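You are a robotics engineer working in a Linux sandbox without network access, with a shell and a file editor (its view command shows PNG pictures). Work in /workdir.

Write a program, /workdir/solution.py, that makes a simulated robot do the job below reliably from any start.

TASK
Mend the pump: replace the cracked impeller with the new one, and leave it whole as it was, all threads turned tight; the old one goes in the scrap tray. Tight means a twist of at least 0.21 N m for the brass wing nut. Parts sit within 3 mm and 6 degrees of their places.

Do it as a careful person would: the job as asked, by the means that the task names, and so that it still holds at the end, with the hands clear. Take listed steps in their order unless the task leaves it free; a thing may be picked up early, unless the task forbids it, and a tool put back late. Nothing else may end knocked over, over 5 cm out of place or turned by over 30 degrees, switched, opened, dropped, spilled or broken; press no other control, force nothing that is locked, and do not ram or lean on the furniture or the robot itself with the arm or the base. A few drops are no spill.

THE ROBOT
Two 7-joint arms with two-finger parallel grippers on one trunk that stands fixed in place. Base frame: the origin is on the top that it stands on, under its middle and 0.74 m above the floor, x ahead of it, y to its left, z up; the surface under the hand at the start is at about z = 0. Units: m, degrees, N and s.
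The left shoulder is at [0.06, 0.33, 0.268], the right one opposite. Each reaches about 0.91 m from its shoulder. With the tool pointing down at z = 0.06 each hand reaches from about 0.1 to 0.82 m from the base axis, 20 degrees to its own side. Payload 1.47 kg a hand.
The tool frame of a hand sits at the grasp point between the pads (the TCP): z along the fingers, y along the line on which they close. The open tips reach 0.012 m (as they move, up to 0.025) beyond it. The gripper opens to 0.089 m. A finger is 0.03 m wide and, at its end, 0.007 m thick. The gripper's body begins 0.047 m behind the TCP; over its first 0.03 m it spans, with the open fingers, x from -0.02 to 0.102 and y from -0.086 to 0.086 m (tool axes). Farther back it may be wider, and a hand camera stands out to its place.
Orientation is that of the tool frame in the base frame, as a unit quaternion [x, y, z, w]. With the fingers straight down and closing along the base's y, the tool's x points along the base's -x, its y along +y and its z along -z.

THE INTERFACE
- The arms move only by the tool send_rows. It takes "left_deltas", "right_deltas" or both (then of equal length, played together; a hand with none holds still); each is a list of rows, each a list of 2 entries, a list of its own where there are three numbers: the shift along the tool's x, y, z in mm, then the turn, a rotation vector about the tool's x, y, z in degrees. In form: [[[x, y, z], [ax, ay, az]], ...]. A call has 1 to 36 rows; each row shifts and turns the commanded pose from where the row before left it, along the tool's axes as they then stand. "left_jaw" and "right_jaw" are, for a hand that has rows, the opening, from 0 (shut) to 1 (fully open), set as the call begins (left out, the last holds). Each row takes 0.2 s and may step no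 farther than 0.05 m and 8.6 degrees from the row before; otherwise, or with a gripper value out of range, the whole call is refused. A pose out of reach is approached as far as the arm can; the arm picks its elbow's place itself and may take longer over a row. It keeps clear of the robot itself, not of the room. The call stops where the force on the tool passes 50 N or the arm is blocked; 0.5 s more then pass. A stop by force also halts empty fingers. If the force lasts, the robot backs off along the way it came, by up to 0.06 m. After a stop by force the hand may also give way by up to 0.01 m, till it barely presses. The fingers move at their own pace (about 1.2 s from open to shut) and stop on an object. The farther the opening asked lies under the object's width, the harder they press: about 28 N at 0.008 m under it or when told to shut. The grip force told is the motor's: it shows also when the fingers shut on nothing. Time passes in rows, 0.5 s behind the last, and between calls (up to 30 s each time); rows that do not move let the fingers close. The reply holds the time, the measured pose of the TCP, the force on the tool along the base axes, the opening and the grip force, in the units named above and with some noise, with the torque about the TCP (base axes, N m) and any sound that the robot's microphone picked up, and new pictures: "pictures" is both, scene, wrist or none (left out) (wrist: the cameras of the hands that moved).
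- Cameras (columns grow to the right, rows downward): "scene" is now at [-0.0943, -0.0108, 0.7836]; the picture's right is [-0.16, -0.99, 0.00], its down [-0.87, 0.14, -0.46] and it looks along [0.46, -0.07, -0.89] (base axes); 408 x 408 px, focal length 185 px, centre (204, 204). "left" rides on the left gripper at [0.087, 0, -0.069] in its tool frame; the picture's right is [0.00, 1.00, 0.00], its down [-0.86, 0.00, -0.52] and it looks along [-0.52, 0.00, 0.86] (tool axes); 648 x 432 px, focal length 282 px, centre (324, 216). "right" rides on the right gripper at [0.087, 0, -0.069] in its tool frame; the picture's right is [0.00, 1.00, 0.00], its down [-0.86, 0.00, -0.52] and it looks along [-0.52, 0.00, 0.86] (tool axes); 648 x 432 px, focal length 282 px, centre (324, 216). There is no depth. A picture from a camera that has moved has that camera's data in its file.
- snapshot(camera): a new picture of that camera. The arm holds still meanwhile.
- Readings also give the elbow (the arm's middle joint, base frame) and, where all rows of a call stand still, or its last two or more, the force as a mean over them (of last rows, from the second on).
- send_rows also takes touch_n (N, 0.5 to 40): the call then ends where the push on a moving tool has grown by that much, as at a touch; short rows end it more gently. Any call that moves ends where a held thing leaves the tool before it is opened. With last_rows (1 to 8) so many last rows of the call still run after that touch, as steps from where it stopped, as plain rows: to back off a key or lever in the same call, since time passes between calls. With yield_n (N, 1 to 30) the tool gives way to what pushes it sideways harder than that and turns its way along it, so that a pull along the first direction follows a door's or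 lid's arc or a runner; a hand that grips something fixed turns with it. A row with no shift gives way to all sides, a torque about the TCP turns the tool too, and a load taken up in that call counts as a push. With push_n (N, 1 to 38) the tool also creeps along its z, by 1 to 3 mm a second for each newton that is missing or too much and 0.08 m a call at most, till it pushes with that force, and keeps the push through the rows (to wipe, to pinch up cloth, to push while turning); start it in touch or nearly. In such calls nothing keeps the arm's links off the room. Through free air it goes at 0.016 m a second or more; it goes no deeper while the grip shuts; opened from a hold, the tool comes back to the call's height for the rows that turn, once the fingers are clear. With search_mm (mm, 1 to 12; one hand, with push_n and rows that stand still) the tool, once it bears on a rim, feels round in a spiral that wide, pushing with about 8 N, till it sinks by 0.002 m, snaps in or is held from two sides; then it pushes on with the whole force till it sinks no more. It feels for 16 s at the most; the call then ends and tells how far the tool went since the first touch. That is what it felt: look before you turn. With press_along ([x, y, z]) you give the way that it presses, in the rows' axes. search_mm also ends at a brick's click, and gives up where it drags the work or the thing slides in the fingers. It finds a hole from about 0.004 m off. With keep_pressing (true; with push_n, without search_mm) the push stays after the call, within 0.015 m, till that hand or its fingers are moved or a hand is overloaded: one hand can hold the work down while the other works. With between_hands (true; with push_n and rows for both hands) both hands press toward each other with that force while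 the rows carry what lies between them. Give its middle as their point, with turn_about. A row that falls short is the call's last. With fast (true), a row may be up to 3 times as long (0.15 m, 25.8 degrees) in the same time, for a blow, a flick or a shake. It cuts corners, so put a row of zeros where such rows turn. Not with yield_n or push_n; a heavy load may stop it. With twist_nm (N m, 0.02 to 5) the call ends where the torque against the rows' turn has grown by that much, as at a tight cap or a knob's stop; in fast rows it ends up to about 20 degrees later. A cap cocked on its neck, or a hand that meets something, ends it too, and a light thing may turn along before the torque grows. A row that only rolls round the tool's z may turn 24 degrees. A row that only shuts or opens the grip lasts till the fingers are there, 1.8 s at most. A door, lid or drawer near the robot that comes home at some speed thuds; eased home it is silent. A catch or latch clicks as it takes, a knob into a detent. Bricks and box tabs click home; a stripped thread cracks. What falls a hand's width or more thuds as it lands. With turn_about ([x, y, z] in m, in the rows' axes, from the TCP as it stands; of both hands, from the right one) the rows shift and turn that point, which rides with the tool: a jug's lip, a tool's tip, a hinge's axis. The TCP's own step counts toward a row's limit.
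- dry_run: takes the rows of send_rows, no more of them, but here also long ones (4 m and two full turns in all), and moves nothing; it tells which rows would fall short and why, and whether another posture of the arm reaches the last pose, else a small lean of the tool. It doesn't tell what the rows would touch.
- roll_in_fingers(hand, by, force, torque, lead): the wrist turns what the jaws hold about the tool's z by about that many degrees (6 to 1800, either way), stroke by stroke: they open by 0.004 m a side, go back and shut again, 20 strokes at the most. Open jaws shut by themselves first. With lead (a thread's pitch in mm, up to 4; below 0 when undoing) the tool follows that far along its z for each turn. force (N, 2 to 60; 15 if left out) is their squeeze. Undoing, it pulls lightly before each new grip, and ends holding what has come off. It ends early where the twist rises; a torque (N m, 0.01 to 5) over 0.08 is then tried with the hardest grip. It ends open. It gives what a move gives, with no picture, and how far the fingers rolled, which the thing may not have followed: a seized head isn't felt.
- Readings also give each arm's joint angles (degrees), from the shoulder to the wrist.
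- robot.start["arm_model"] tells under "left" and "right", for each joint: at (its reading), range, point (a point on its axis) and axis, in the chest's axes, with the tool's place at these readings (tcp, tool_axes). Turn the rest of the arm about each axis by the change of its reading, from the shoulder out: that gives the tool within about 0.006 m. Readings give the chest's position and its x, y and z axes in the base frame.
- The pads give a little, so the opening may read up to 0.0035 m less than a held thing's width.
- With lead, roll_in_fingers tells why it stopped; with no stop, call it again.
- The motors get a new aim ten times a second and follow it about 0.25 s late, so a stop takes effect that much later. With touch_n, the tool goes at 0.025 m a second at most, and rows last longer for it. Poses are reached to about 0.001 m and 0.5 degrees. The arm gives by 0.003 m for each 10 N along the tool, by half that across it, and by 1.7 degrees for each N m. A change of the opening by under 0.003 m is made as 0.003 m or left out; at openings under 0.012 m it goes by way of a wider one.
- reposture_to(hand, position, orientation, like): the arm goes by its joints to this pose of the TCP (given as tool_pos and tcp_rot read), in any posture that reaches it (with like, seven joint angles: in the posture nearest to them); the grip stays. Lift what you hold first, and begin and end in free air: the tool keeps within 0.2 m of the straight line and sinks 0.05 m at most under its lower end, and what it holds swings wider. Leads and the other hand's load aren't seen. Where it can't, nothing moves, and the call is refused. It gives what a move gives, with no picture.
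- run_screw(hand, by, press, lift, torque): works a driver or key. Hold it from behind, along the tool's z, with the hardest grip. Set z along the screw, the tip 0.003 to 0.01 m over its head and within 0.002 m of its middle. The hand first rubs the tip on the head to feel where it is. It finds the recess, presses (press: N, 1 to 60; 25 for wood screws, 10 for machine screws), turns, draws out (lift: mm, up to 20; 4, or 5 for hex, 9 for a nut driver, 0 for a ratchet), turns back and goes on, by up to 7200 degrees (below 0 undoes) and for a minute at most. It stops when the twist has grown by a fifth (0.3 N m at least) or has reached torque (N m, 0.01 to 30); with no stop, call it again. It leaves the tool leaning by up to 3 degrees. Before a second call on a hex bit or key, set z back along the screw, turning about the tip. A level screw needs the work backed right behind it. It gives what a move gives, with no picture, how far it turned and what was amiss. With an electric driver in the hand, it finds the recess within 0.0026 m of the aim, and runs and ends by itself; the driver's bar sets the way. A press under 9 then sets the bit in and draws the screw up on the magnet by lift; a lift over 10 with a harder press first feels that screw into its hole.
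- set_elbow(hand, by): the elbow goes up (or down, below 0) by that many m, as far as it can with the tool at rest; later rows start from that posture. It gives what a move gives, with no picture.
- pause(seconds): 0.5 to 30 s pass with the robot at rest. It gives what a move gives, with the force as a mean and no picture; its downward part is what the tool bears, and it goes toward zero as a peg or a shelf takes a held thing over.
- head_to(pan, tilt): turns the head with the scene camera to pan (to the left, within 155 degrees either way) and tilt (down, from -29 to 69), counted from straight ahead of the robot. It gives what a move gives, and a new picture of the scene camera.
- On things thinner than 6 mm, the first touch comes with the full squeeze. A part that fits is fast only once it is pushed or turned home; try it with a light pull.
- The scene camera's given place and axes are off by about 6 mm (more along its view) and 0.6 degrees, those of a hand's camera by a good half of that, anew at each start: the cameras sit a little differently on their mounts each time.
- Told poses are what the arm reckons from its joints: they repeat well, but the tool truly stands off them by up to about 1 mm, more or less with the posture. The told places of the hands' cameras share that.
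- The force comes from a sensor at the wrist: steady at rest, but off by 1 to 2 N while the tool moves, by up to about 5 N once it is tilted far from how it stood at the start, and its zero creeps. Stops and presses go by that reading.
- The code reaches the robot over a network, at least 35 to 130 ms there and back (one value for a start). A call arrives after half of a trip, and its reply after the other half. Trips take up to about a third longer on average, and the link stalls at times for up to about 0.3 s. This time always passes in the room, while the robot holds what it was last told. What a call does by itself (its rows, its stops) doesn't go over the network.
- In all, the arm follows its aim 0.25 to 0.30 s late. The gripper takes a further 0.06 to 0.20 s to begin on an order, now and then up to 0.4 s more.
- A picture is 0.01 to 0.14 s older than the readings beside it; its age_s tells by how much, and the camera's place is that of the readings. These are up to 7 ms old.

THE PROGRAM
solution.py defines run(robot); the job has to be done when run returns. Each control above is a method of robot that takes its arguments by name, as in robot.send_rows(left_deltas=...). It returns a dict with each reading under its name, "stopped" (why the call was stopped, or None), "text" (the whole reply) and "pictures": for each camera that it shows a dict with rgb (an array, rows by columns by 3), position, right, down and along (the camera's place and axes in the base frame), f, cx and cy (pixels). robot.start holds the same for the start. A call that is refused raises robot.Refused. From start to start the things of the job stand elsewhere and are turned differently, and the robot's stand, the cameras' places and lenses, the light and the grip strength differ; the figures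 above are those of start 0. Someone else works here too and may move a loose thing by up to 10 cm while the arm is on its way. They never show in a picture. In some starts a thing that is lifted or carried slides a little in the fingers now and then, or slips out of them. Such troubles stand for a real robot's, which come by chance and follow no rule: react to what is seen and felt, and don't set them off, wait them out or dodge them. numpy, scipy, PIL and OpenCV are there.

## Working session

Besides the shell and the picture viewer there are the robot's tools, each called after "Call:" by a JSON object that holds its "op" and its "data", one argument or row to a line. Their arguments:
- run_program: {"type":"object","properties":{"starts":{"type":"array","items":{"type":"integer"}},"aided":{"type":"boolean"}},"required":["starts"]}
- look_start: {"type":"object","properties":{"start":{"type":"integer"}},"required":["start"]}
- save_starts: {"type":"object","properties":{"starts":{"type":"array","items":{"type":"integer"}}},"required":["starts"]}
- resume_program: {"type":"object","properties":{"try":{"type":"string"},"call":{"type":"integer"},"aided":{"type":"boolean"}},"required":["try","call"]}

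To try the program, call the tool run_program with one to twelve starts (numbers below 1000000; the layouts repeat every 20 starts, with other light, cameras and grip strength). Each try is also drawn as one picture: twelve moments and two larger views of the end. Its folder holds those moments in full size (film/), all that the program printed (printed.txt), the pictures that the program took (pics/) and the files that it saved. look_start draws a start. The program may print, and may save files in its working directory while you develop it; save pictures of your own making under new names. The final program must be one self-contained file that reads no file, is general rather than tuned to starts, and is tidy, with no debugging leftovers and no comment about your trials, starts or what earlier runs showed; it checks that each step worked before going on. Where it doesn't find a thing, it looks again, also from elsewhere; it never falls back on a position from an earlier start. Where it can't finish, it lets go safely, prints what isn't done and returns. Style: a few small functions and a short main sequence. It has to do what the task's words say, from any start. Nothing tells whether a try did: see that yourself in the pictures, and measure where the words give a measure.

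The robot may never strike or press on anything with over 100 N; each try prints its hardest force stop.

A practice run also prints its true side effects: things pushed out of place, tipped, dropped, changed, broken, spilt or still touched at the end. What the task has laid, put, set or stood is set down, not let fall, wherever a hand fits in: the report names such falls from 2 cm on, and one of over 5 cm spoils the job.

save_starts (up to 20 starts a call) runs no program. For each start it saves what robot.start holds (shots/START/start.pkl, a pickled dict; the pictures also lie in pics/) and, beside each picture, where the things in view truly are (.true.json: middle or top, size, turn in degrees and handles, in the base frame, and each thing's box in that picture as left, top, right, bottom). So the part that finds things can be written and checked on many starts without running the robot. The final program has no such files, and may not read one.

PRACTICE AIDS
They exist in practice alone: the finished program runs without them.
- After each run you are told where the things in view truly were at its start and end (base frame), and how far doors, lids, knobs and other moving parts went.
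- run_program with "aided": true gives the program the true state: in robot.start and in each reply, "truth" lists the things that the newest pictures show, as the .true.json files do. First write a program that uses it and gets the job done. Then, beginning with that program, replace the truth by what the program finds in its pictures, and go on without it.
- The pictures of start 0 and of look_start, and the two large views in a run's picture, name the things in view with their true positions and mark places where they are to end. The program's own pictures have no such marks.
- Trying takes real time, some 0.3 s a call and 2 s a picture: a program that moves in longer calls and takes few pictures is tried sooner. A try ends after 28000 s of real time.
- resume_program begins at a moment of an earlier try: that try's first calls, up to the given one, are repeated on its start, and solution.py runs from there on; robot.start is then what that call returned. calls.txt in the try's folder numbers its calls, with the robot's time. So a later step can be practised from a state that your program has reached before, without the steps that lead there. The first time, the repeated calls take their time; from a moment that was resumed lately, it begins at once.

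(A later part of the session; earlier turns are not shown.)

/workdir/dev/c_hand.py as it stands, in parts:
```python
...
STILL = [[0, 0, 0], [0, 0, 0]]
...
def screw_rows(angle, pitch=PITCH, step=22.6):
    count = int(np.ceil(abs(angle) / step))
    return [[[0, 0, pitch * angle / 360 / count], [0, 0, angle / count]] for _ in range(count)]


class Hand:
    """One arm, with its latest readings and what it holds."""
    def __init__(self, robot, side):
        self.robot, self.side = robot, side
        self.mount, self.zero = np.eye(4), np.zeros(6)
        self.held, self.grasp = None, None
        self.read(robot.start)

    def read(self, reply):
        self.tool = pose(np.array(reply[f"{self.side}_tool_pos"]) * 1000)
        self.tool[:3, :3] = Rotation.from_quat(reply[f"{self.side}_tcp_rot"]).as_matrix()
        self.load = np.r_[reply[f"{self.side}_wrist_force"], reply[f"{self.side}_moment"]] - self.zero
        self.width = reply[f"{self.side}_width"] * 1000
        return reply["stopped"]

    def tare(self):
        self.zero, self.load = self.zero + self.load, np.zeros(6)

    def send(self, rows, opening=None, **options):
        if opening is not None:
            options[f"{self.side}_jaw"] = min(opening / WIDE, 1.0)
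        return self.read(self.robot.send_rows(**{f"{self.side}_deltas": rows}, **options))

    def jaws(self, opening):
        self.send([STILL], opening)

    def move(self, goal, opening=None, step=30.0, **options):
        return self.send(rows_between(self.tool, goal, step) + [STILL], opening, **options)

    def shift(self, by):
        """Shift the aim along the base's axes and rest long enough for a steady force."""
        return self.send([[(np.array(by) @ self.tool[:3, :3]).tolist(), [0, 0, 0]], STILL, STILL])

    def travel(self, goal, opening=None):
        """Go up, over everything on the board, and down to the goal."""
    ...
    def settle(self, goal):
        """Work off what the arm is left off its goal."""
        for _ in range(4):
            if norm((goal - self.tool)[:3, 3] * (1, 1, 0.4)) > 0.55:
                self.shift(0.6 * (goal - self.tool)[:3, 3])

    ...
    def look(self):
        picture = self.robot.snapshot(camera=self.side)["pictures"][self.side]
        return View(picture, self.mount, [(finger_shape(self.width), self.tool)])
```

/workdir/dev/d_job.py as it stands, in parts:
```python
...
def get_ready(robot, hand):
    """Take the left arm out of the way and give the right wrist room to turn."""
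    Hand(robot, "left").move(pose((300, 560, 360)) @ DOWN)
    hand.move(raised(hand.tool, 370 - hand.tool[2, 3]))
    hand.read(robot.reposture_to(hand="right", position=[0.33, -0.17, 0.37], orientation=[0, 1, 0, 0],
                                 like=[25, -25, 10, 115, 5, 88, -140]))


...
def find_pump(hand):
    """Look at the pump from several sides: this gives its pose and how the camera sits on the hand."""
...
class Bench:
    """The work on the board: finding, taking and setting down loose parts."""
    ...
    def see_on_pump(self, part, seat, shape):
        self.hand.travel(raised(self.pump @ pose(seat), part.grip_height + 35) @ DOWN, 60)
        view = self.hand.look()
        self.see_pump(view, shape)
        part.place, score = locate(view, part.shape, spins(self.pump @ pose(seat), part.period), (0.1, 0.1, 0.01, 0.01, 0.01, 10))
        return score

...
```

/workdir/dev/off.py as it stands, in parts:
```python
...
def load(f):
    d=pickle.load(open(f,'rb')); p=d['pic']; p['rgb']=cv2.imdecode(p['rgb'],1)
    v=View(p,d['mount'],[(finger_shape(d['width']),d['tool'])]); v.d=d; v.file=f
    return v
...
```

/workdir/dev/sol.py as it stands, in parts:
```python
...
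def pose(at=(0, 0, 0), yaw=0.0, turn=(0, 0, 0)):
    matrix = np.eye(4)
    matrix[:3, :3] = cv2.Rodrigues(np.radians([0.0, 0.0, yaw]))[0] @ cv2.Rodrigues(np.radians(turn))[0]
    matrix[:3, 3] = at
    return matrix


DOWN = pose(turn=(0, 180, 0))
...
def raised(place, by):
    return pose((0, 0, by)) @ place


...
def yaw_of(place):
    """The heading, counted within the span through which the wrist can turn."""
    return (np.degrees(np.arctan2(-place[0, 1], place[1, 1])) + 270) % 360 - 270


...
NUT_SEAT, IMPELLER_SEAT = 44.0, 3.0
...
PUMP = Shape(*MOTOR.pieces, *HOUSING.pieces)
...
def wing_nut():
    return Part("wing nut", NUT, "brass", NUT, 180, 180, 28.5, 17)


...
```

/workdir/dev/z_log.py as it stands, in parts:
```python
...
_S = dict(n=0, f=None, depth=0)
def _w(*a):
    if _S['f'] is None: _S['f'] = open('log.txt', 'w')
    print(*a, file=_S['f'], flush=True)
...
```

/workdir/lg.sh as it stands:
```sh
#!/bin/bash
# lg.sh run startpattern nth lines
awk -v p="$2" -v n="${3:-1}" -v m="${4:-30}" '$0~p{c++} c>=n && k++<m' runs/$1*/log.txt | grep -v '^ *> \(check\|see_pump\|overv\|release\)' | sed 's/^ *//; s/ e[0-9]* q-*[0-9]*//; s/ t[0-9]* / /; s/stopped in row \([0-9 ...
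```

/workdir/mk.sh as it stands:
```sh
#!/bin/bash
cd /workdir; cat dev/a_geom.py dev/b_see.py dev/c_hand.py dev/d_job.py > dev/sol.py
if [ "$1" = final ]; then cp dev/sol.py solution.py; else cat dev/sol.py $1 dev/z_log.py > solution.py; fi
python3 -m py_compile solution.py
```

```bash
cd /workdir; ./lg.sh 015 '> close_on' 1 26 200; ./lg.sh 015 '> lower_onto' 1 48
```

```text
> close_on #24 . cracked impeller
#25 move <346.3 79.9 143.8 y-0.6 t0.4> F 0.0 0.0 0.4 Mz 0.0 w28.8 g0 L -3.0 0.8 31.5
#26 move <345.3 80.4 120.0 y-0.0 t0.3> F 0.0 -0.3 0.5 Mz 0.0 w28.8 g0 L -2.7 0.6 31.2
#27 jaws <345.3 80.4 120.1 y-0.0 t0.3> F 0.1 0.0 0.4 Mz -0.01 w14.9 g28 L -2.6 -0.1 31.0
LOOK v0028 
dry every row is in reach
#30 shift <345.3 80.3 120.1 y-0.0 t0.3> F 1.6 1.8 -5.2 Mz -0.01 w14.9 g28 L -2.5 0.1 31.0
#31 shift <345.3 80.4 120.2 y-0.0 t0.3> F 1.1 -1.5 -10.6 Mz 0.0 w14.9 g28 L -2.3 -0.1 30.7
#32 shift <345.1 80.4 120.9 y-0.0 t0.3> F 2.5 1.8 -18.2 Mz -0.01 w14.9 g28 L -2.6 0.5 31.5
#33 shift <345.1 80.2 122.6 y0.0 t0.3> F 0.4 1.3 -19.2 Mz -0.01 w14.9 g28 L -2.3 -0.5 30.7
#34 shift <345.2 79.8 124.7 y0.0 t0.3> F 0.8 1.3 -19.0 Mz -0.02 w14.9 g28 L -3.0 0.3 31.3
#35 shift <345.0 79.9 127.5 y0.0 t0.4> F 0.2 -0.8 -18.5 Mz 0.0 w14.9 g28 L -2.3 -0.4 30.8
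#36 shift <345.0 80.1 129.8 y0.0 t0.3> F 0.7 1.1 -18.6 Mz -0.02 w14.9 g28 L -1.8 -0.5 30.1
#37 shift <347.5 83.1 146.2 y0.0 t0.3> F 1.1 0.2 0.4 Mz -0.02 w14.9 g28 L -2.0 -0.8 31.0
#38 move <346.8 81.5 188.0 y-0.0 t0.3> F -0.2 -0.2 -0.1 Mz -0.01 w14.9 g28 L -1.6 -0.6 29.8
#39 move <389.8 -111.9 196.0 y0.0 t0.4> F -0.1 0.1 -0.5 Mz 0.0 w14.9 g28 L -2.0 -0.4 30.2
LOOK v0040 cracked impeller [389, -112, 168] y-89 t1
= locate ['IMPELLER'] 3 <390.3 -112.2 153.9 y-0.3 t0.5> -> (<390.6 -112.1 153.7 y0.5 t0.5>, 0.71)
> find_tray #40 . .
= find_tray <394.0 -112.8 13.0 y0.0 t0.0>
> set_down #40 . <394.0 -112.8 13.0 y0.0 t0.0>
#41 move <393.2 -112.4 194.2 y-0.5 t0.6> F -0.1 -0.2 0.3 Mz -0.01 w14.9 g28 L -2.9 1.5 31.7
#42 move <393.2 -113.0 90.0 y-0.5 t0.3> F 0.2 -0.2 0.2 Mz 0.0 w14.9 g28 L -1.7 -1.0 29.9
LOOK v0043 cracked impeller [392, -113, 62] y-89 t1
> lower_onto #61 . (0, 0, 3.00) 26.00 . 40
#62 move <271.5 -192.8 192.6 y-0.6 t0.1> F 0.3 0.1 0.5 Mz -0.01 w14.4 g27
#63 move <347.3 80.0 195.0 y-15.3 t0.1> F 0.0 0.0 0.2 Mz -0.01 w14.4 g28
#64 move <346.1 80.3 153.7 y-15.3 t0.2> F 0.3 -0.2 0.1 Mz -0.01 w14.4 g28
LOOK v0065 new impeller [345, 80, 126] y90 t0
= locate ['IMPELLER'] 3 <345.9 80.8 112.5 y-0.3 t0.3> -> (<345.5 79.8 112.5 y-1.3 t0.2>, 0.73)
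= locate ['MOTOR'] 1 <345.7 80.5 75.0 y-0.1 t0.0> -> (<346.0 80.0 75.0 y-0.1 t0.0>, 0.60)
#66 move <347.1 80.7 143.9 y-13.7 t0.5> F -0.2 0.0 0.3 Mz 0.0 w14.4 g28
#67 shift <346.6 80.6 144.9 y-13.7 t0.5> F -0.1 -0.5 0.1 Mz 0.0 w14.4 g28
#68 shift <346.8 80.4 141.7 y-13.7 t0.5> F 0.2 -0.8 0.6 Mz 0.0 w14.4 g28
#69 shift <346.8 80.8 140.8 y-13.7 t0.5> F -0.3 -0.8 2.8 Mz 0.0 w14.4 g28
#70 shift <346.8 81.0 140.8 y-13.7 t0.6> F -2.1 -3.6 9.1 Mz 0.0 w14.4 g28
#71 shift <346.8 81.0 140.8 y-13.7 t0.6> F -2.5 -3.4 12.2 Mz 0.0 w14.4 g27
#72 shift <346.8 81.2 140.7 y-13.7 t0.6> F -2.7 -5.4 17.4 Mz 0.0 w14.4 g28
#73 shift <347.0 81.5 140.4 y-13.7 t0.6> F -3.1 -5.4 20.8 Mz 0.0 w14.4 g28
#74 shift <347.1 80.9 137.3 y-13.7 t0.4> F -1.9 -3.3 17.4 Mz 0.02 w14.4 g28
= lower_onto <346.6 80.7 119.2 y-14.1 t179.8>
#75 shift <346.9 80.9 135.8 y-13.7 t0.5> F -1.1 -2.8 18.7 Mz 0.01 w14.4 g28
#76 shift <346.8 80.8 133.0 y-13.7 t0.5> F -1.1 -2.8 18.6 Mz 0.0 w14.4 g28
#77 shift <346.9 80.7 130.2 y-13.7 t0.6> F -0.6 -1.0 18.4 Mz 0.0 w14.4 g28
#78 shift <346.9 80.7 127.9 y-13.7 t0.6> F -1.0 -0.4 17.9 Mz 0.0 w14.4 g28
#79 shift <346.9 80.7 125.1 y-13.8 t0.5> F -1.3 -2.4 18.3 Mz 0.02 w14.4 g28
#80 shift <346.8 80.6 123.0 y-13.8 t0.6> F -1.3 -1.0 18.2 Mz 0.0 w14.4 g28
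#81 shift <346.9 80.7 120.8 y-13.8 t0.6> F -1.5 -1.1 18.1 Mz 0.0 w14.4 g28
#82 shift <347.0 80.5 118.9 y-13.7 t0.6> F -1.8 -1.5 19.5 Mz 0.0 w14.4 g28
#83 shift <347.0 80.5 118.9 y-13.8 t0.7> F -1.5 -3.0 23.0 Mz 0.01 w14.4 g28
#84 shift <347.0 80.6 118.8 y-13.8 t0.7> F -1.9 -3.8 25.0 Mz 0.01 w14.4 g28
#85 shift <347.0 80.6 118.8 y-13.7 t0.8> F -2.8 -4.0 28.1 Mz 0.01 w14.4 g28
#86 shift <347.0 80.6 118.7 y-13.7 t0.7> F -3.7 -5.9 32.5 Mz -0.01 w14.4 g28
#87 shift <347.0 80.6 118.7 y-13.7 t1.0> F -2.0 -4.3 33.0 Mz 0.01 w14.4 g28
#88 shift <347.0 80.7 118.6 y-13.7 t1.0> F -2.7 -5.2 35.1 Mz 0.01 w14.4 g28
#89 shift <347.0 80.7 118.6 y-13.7 t1.1> F -3.2 -5.0 38.4 Mz 0.0 w14.4 g28
#90 shift <347.0 80.7 118.6 y-13.7 t1.1> F -2.8 -3.7 39.8 Mz -0.01 w14.4 g28
#91 shift <347.0 80.7 118.5 y-13.7 t1.2> F -2.1 -4.3 41.2 Mz 0.01 w14.4 g29
#92 shift <347.0 80.7 118.5 y-13.7 t1.4> F -1.2 -2.0 40.4 Mz 0.01 w14.4 g27
#93 shift <347.0 80.7 118.5 y-13.7 t1.4> F -1.8 -2.8 42.3 Mz 0.0 w14.4 g28
LOOK v0094 new impeller [346, 81, 92] y92 t0; nut [305, 241, 20] y-16 t0; cracked impeller [393, -113, 27] y-89 t0
#95 jaws <346.7 80.4 118.1 y-13.7 t1.3> F 0.1 -0.2 0.0 Mz 0.0 w36.7 g0
#96 move <342.1 73.0 128.0 y-13.7 t0.2> F -0.2 -0.4 0.5 Mz 0.0 w36.7 g0
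= release <347.2 80.6 77.2 y0.3 t1.4>
> see_on_pump #96 . new impeller (0, 0, 3.00) .
#97 move <340.8 73.1 177.7 y-13.7 t0.2> F 0.0 0.2 -0.1 Mz -0.02 w36.7 g0
#98 move <346.7 80.7 176.8 y-0.3 t0.3> F 0.1 0.0 0.6 Mz -0.01 w59.5 g0
#99 move <345.8 79.5 154.3 y0.1 t0.3> F 0.3 -0.4 0.3 Mz 0.01 w59.5 g0
LOOK v0100 
```

```bash
cd /workdir && ./lg.sh 015 '> lower_onto' 2 22 | cut -c1-100; ./lg.sh 015 '> lower_onto' 3 110 | awk '!(NR>18 && /jaws|shift|move/)' | cut -c1-100 | head -52;  ./lg.sh 015 '> lower_onto' 4 130 | grep 'fit_nut\|locate' | cut -c1-100 | tail -22
```

```text
> lower_onto #110 . (0, 0, 0) 57.00 .
#111 move <274.8 189.2 225.5 y-0.0 t0.4> F 0.2 0.0 -0.5 Mz 0.0 w12.0 g28
#112 move <345.5 81.5 224.0 y-0.1 t0.4> F 0.3 0.1 -0.4 Mz 0.0 w12.0 g28
#113 move <346.5 80.5 216.6 y0.5 t0.4> F 0.2 -0.1 -0.5 Mz 0.0 w12.0 g28
LOOK v0114 pump housing [346, 80, 175] y-90 t0; nut [282, -68, 20] y-14 t0
= locate ['HOUSING'] 3 <346.6 80.4 144.1 y0.2 t0.2> -> (<346.3 80.4 144.3 y0.4 t0.4>, 0.72)
= locate ['MOTOR'] 1 <346.5 81.0 75.0 y-0.1 t0.0> -> (<346.2 81.3 75.0 y-0.1 t0.0>, 0.64)
#115 move <345.7 81.4 206.4 y-0.1 t0.3> F 0.3 -0.2 -0.5 Mz 0.0 w12.0 g28
#116 shift <345.6 81.6 204.3 y-0.1 t0.3> F 0.0 -0.1 -0.2 Mz 0.01 w12.0 g28
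#117 shift <345.7 81.5 201.8 y-0.1 t0.3> F -0.1 -0.1 -0.3 Mz 0.0 w12.0 g28
#118 shift <345.6 81.5 200.2 y-0.1 t0.3> F 0.0 -0.1 -0.4 Mz -0.01 w12.0 g28
= lower_onto <345.9 81.2 147.3 y-0.1 t179.4>
#119 move <346.2 81.2 147.6 y-0.1 t0.6> F -0.3 -0.3 0.7 Mz 0.04 w12.0 g28
#120 shift <346.4 81.4 147.5 y-0.1 t0.5> F -0.4 -1.2 4.3 Mz 0.04 w12.0 g28
#121 shift <346.6 81.5 147.5 y0.0 t0.3> F -2.0 -3.7 9.2 Mz 0.06 w12.0 g28
#122 shift <346.6 81.5 147.5 y0.0 t0.3> F -1.2 -1.5 8.0 Mz 0.05 w12.0 g28
#123 shift <346.6 81.5 147.5 y0.0 t0.3> F -1.6 -1.9 10.2 Mz 0.05 w12.0 g27
#124 jaws <346.5 81.4 147.4 y0.0 t0.3> F -0.3 -0.1 0.1 Mz 0.0 w34.1 g0
#125 move <345.5 80.5 177.3 y0.0 t0.9> F -0.1 -0.2 0.2 Mz -0.01 w34.1 g0
> lower_onto #136 . (0, -47.00, 44.00) 57.00 .
#137 move <306.5 241.3 181.8 y-16.1 t0.5> F 0.6 -0.1 0.3 Mz 0.0 w16.8 g28
#138 move <347.1 34.3 180.4 y-0.3 t0.3> F 0.3 -0.2 -0.4 Mz -0.01 w16.8 g28
#139 move <346.4 35.1 173.6 y-0.5 t0.3> F 0.4 -0.5 -0.1 Mz 0.01 w16.8 g28
LOOK v0140 nut [282, -68, 20] y-14 t0; nut [345, 35, 155] y0 t0
= locate ['NUT'] 3 <346.0 34.9 144.4 y-0.1 t0.1> -> (<346.6 34.9 144.3 y-1.0 t0.1>, 0.69)
= locate ['PUMP'] 1 <346.6 81.3 75.0 y-0.1 t0.0> -> (<346.9 81.0 75.0 y-0.1 t0.0>, 0.68)
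#141 move <347.7 33.7 163.1 y0.5 t0.5> F 0.1 0.0 0.2 Mz 0.01 w16.8 g28
#142 shift <346.3 33.9 163.3 y0.5 t0.3> F 0.4 0.1 0.3 Mz 0.0 w16.8 g28
#143 shift <346.6 33.8 161.0 y0.5 t0.3> F 0.4 -0.3 0.3 Mz 0.0 w16.8 g28
#144 shift <346.4 33.7 158.8 y0.5 t0.3> F 0.5 -0.2 0.0 Mz 0.0 w16.8 g28
#145 shift <346.3 33.8 157.5 y0.5 t0.3> F 0.1 -0.2 -0.1 Mz 0.01 w16.8 g28
= lower_onto <346.6 34.1 148.3 y0.5 t179.5>
#146 shift <346.3 33.7 156.4 y0.5 t0.3> F 0.2 -0.1 0.5 Mz 0.0 w16.8 g28
#147 shift <346.6 33.5 155.5 y0.5 t0.5> F 0.8 0.0 -0.1 Mz 0.01 w16.8 g28
#148 shift <346.3 33.6 154.4 y0.5 t0.3> F 0.1 -0.4 0.6 Mz 0.02 w16.8 g29
#149 shift <346.3 33.6 154.4 y0.5 t0.3> F -0.7 -1.3 2.8 Mz 0.02 w16.8 g28
#150 shift <346.3 33.6 154.4 y0.5 t0.3> F -0.8 -1.1 2.9 Mz 0.02 w16.8 g27
#152 fit_nut <345.7 33.7 153.9 y-179.7 t0.5> F -3.8 -2.5 5.1 Mz 0.03 w16.8 g28
#157 fit_nut <344.9 34.0 151.5 y-180.2 t0.4> F -3.2 -0.9 1.3 Mz 0.01 w16.8 g28
#161 fit_nut <345.0 33.8 151.7 y-180.2 t0.1> F -3.5 -2.2 2.1 Mz 0.02 w16.8 g28
#169 fit_nut <345.7 33.9 151.5 y-180.3 t0.2> F -2.3 0.2 0.6 Mz 0.03 w16.8 g28
#174 fit_nut <346.2 34.0 150.3 y-180.3 t0.4> F -2.4 0.1 1.0 Mz 0.04 w16.8 g28
#178 fit_nut <345.9 34.0 150.8 y-180.0 t0.2> F -2.1 -0.3 0.7 Mz -0.02 w16.8 g28
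#183 fit_nut <346.0 34.0 149.5 y-179.9 t0.1> F -2.7 0.6 0.9 Mz 0.02 w16.8 g28
#188 fit_nut <345.9 34.1 149.0 y-180.1 t0.4> F -2.3 -0.3 0.8 Mz -0.02 w16.8 g28
#192 fit_nut <345.9 34.0 149.1 y-179.9 t0.3> F -2.2 -0.2 0.7 Mz -0.02 w16.8 g28
#196 fit_nut <346.2 34.0 148.7 y-180.2 t0.2> F -2.6 -1.4 3.5 Mz 0.01 w16.8 g28
#201 fit_nut <346.0 34.1 147.9 y-180.3 t0.3> F -2.5 -0.2 0.7 Mz 0.02 w16.8 g28
#205 fit_nut <346.3 34.1 148.0 y-180.2 t0.3> F -2.4 0.6 0.8 Mz 0.02 w16.8 g28
#210 fit_nut <346.7 34.1 147.1 y-28.7 t0.2> F -0.3 -0.3 0.7 Mz -0.19 w16.8 g28 STOP3 torque
#211 fit_nut <346.6 34.2 147.1 y-29.9 t0.2> F -0.1 -0.3 0.8 Mz 0.1 w16.8 g28
#212 fit_nut <346.6 34.2 147.1 y-32.2 t0.2> F -0.2 0.2 0.4 Mz 0.04 w16.8 g28
#213 fit_nut <346.5 34.2 147.0 y-34.2 t0.2> F -0.4 -0.2 0.5 Mz 0.06 w16.8 g28
#214 fit_nut <346.5 34.2 147.0 y-36.1 t0.2> F 0.0 -0.2 0.8 Mz 0.05 w16.8 g28
#215 fit_nut <346.5 34.3 147.0 y-38.1 t0.3> F 0.2 0.5 0.6 Mz 0.06 w16.3 g28
#216 fit_nut <346.4 34.3 147.0 y-40.0 t0.2> F 0.3 0.2 0.6 Mz 0.11 w16.3 g28
#217 fit_nut <346.4 34.4 147.0 y-41.8 t0.2> F 0.6 0.5 0.7 Mz 0.12 w16.3 g28
#218 fit_nut <346.4 34.4 147.0 y-43.7 t0.3> F 0.6 0.1 0.5 Mz 0.15 w16.8 g28
#219 fit_nut <346.4 34.4 147.0 y-46.1 t0.3> F 0.7 0.4 0.4 Mz 0.16 w16.8 g28
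#220 fit_nut <346.4 34.4 147.0 y-47.6 t0.3> F 0.3 -0.4 1.0 Mz 0.2 w16.8 g28
#221 fit_nut <346.3 34.6 147.0 y-49.5 t0.3> F 0.6 -0.2 0.5 Mz 0.37 w16.8 g28
LOOK v0222 nut [346, 34, 129] y-25 t0
= release <346.1 34.4 117.7 y-50.1 t0.5>
> see_on_pump #224 . wing nut (0, -47.00, 44.00) .
LOOK v0226 
= locate ['PUMP'] 1 <346.9 81.0 75.0 y-0.1 t0.0> -> (<347.1 81.3 75.0 y-0.1 t0.0>, 0.68)
= locate ['NUT'] 12 <347.0 34.3 119.0 y-90.1 t0.0> -> (<346.8 34.2 119.0 y-26.1 t0.0>, 0.73)
= see_on_pump 0.73
> fit_nut #226 . wing nut 47.00
> take #226 . wing nut
> find #226 . wing nut
#263 fit_nut <346.5 128.2 151.1 y-179.8 t0.1> F 0.5 -0.2 0.3 Mz 0.0 w16.8 g28
#267 fit_nut <346.7 128.3 150.8 y-179.9 t0.3> F -2.1 -0.6 0.7 Mz 0.02 w16.8 g28
#273 fit_nut <346.9 128.5 150.6 y-180.1 t0.4> F 0.0 -0.2 0.3 Mz -0.02 w16.8 g28
#277 fit_nut <346.4 128.3 149.9 y-180.2 t0.1> F -2.0 0.4 0.8 Mz 0.0 w16.8 g28
#281 fit_nut <347.1 128.4 149.7 y-180.0 t0.2> F 0.1 -1.1 3.4 Mz 0.02 w16.8 g28
#285 fit_nut <346.7 128.5 148.7 y-179.8 t0.2> F -2.5 0.0 0.9 Mz -0.02 w16.8 g28
#290 fit_nut <346.7 128.5 148.9 y-180.0 t0.0> F -0.1 0.7 0.5 Mz -0.03 w16.8 g28
#298 fit_nut <347.2 128.3 147.6 y-180.1 t0.2> F 2.6 0.7 0.6 Mz -0.03 w16.8 g27
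#302 fit_nut <347.1 128.5 148.1 y-180.1 t0.2> F -0.4 -0.6 3.0 Mz 0.05 w16.8 g28
#306 fit_nut <347.2 128.3 147.1 y-26.3 t0.2> F 0.8 -0.2 0.4 Mz -0.14 w16.8 g28 STOP3 torque
#307 fit_nut <347.0 128.4 147.1 y-28.0 t0.2> F 0.5 0.3 0.5 Mz -0.01 w16.8 g27
#308 fit_nut <347.0 128.4 147.1 y-29.9 t0.2> F 0.7 0.5 0.7 Mz 0.02 w16.3 g28
#309 fit_nut <347.0 128.3 147.0 y-31.9 t0.3> F 0.3 -0.4 0.2 Mz 0.1 w16.3 g28
#310 fit_nut <347.0 128.4 147.0 y-33.9 t0.3> F 0.1 0.1 0.3 Mz 0.11 w16.3 g28
#311 fit_nut <347.0 128.4 147.0 y-35.9 t0.3> F -0.2 -0.4 0.5 Mz 0.14 w16.8 g28
#312 fit_nut <346.9 128.5 147.0 y-37.6 t0.3> F -0.2 -0.3 0.5 Mz 0.16 w16.8 g28
#313 fit_nut <346.8 128.6 147.0 y-40.0 t0.3> F 0.1 0.9 0.4 Mz 0.14 w16.8 g28
#314 fit_nut <346.9 128.5 147.0 y-41.5 t0.3> F 0.1 -1.3 1.0 Mz 0.3 w16.8 g28
#315 fit_nut <346.8 128.6 147.0 y-43.5 t0.3> F -0.4 -0.6 0.8 Mz 0.29 w16.8 g28
#316 fit_nut <346.9 128.8 146.8 y-45.6 t0.3> F 0.0 -0.3 1.4 Mz 0.33 w16.8 g28
= locate ['PUMP'] 1 <346.9 81.4 75.0 y-0.1 t0.0> -> (<346.9 81.7 75.0 y-0.1 t0.0>, 0.63)
= locate ['NUT'] 12 <347.0 128.6 119.0 y-90.1 t0.0> -> (<346.9 128.5 119.0 y-21.6 t0.0>, 0.72)
```

```bash
cd /workdir && cat > slides.py <<'E'
import re,sys,glob,numpy as np
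for f in sorted(sum([glob.glob('/workdir/runs/%s*/log.txt'%a) for a in sys.argv[1:]],[])):
    L=open(f).read().split('\n'); out=[]
    for i,l in enumerate(L):
        if '> check_grasp' in l:
            for m in L[i+1:i+4]:
                if '= locate' in m and 'PUMP' not in m and 'MOTOR' not in m:
                    a,b=[np.array([float(x) for x in re.findall(r'-?\d+\.\d',p)]) for p in re.findall(r'<([^>]*)>',m)]
                    d=b-a; sc=float(m[-5:-1])
                    out.append('.' if abs(d[:3]).max()<1.2 and abs(d[4])<1.5 and sc>0.55 else '[%s %s %s %.2f]'%(l.split()[2],m.split("'")[1][:3],d.round(1).tolist(),sc))
    print(f.split('/')[-2],''.join(out))
E
python3 slides.py 011 015
python3 - <<'E'
p='/workdir/dev/c_hand.py'; s=open(p).read()
s=s.replace("self.mount, self.zero = np.eye(4), np.zeros(6)","self.mount, self.zero, self.strain = np.eye(4), np.zeros(6), np.zeros(3)")
s=s.replace("self.zero, self.load = self.zero + self.load, np.zeros(6)","self.zero, self.load, self.strain = self.zero + self.load, np.zeros(6), np.zeros(3)")
s=s.replace('''        return self.send([[(np.array(by) @ self.tool[:3, :3]).tolist(), [0, 0, 0]], STILL, STILL])
''','''        aim = self.tool[:3, 3] + self.strain + by
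        stopped = self.send([[(np.array(by) @ self.tool[:3, :3]).tolist(), [0, 0, 0]], STILL, STILL])
        self.strain = np.zeros(3) if stopped else aim - self.tool[:3, 3]
        return stopped

    def ease(self):
        """Take back what the arm has given under a push or pull."""
        if norm(self.load[:3]) > 4:
            self.shift(np.clip(-self.strain, -28, 28))
''')
open(p,'w').write(s)
E
cat > dev/x4.py <<'E'

def run(robot):
    hand = Hand(robot, "right")
    get_ready(robot, hand)
    pump, hand.mount = find_pump(hand)
    bench = Bench(hand, pump)
    nut = wing_nut()
    bench.see_on_pump(nut, (0, -47, NUT_SEAT), PUMP)
    tool = pose((bench.pump @ pose((0, -47, NUT_SEAT + nut.grip_height)))[:3, 3], -90) @ DOWN
    hand.travel(raised(tool, 25), 42); hand.move(tool, step=6); hand.settle(tool); hand.tare(); hand.jaws(0)
    def sweep(step, n, lim):
        out = []
        for _ in range(n):
            hand.send(screw_rows(step) + [STILL] * 2); out.append('%.0f:%.2f' % (yaw_of(hand.tool), hand.load[5]))
            if hand.load[5] > lim: break
        hand.look(); _w('SWEEP', *out, [(t['name'][-5:], t['yaw']) for t in _S['last']['truth'] if t['name'][-3:] in ('nut', 'tor')])
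    sweep(-2, 18, 9); sweep(2, 50, 0.3); sweep(-2, 32, 9); sweep(2, 55, 1.5)
    hand.jaws(42); hand.move(raised(hand.tool, 40))
E
./mk.sh dev/x4.py
```

```text
011_start20 ............
011_start21 ....
011_start22 ....
011_start23 .[#217 NUT [1.5, -0.1, 0.0, -15.8, 0.0] 0.72]..
011_start24 ..
011_start25 .
011_start26 .[#208 NUT [1.5, -0.2, 0.0, -17.2, -0.1] 0.76]..
011_start39 ............
015_start21 ......
```

Call:
{"op": "run_program", "data": {
  "starts": [27],
  "aided": true
}}

```text
start 27: the program ran to its end; ended at 212 s after 168 calls; force stops 0; side effects: none; picture: runs/016_start27/film.png
truly, at the start (base frame, m): new impeller middle [0.252, -0.267, 0.023], turned -102.0 degrees; pump housing middle [0.295, -0.02, 0.106], turned -90.0 degrees; brass wing nut middle [0.295, -0.067, 0.129], turned -90.0 degrees; scrap tray top [0.367, -0.173, 0.013], turned 160.0 degrees; scrap tray middle [0.367, -0.173, 0.02], turned 160.0 degrees; drain pump leaflet middle [0.573, -0.004, 0.133], turned -91.0 degrees; pump motor middle [0.295, -0.02, 0.071], turned -90.0 degrees; green work board middle [0.315, -0.02, 0.005], turned -90.0 degrees
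truly, at the end (base frame, m): new impeller middle [0.252, -0.267, 0.023], turned -102.0 degrees; pump housing middle [0.295, -0.02, 0.106], turned -92.0 degrees; brass wing nut middle [0.296, 0.027, 0.129], turned -92.0 degrees; brass wing nut middle [0.293, -0.067, 0.129], turned -136.0 degrees; scrap tray top [0.367, -0.173, 0.013], turned 160.0 degrees; pump motor middle [0.295, -0.02, 0.071], turned -92.0 degrees; green work board middle [0.315, -0.02, 0.005], turned -90.0 degrees; scrap tray middle [0.367, -0.173, 0.02], turned 160.0 degrees; drain pump leaflet middle [0.573, -0.004, 0.133], turned -91.0 degrees; yellow t-shirt middle [0.274, 0.514, 0.032], its own corners (two of the hem, then the upper outer ends) [[0.185, 0.506, 0.002], [0.259, 0.519, 0.001], [0.318, 0.416, 0.001], [0.215, 0.59, 0.001]], the middle of its top edge [0.361, 0.491, 0.002], 22% lying open
```

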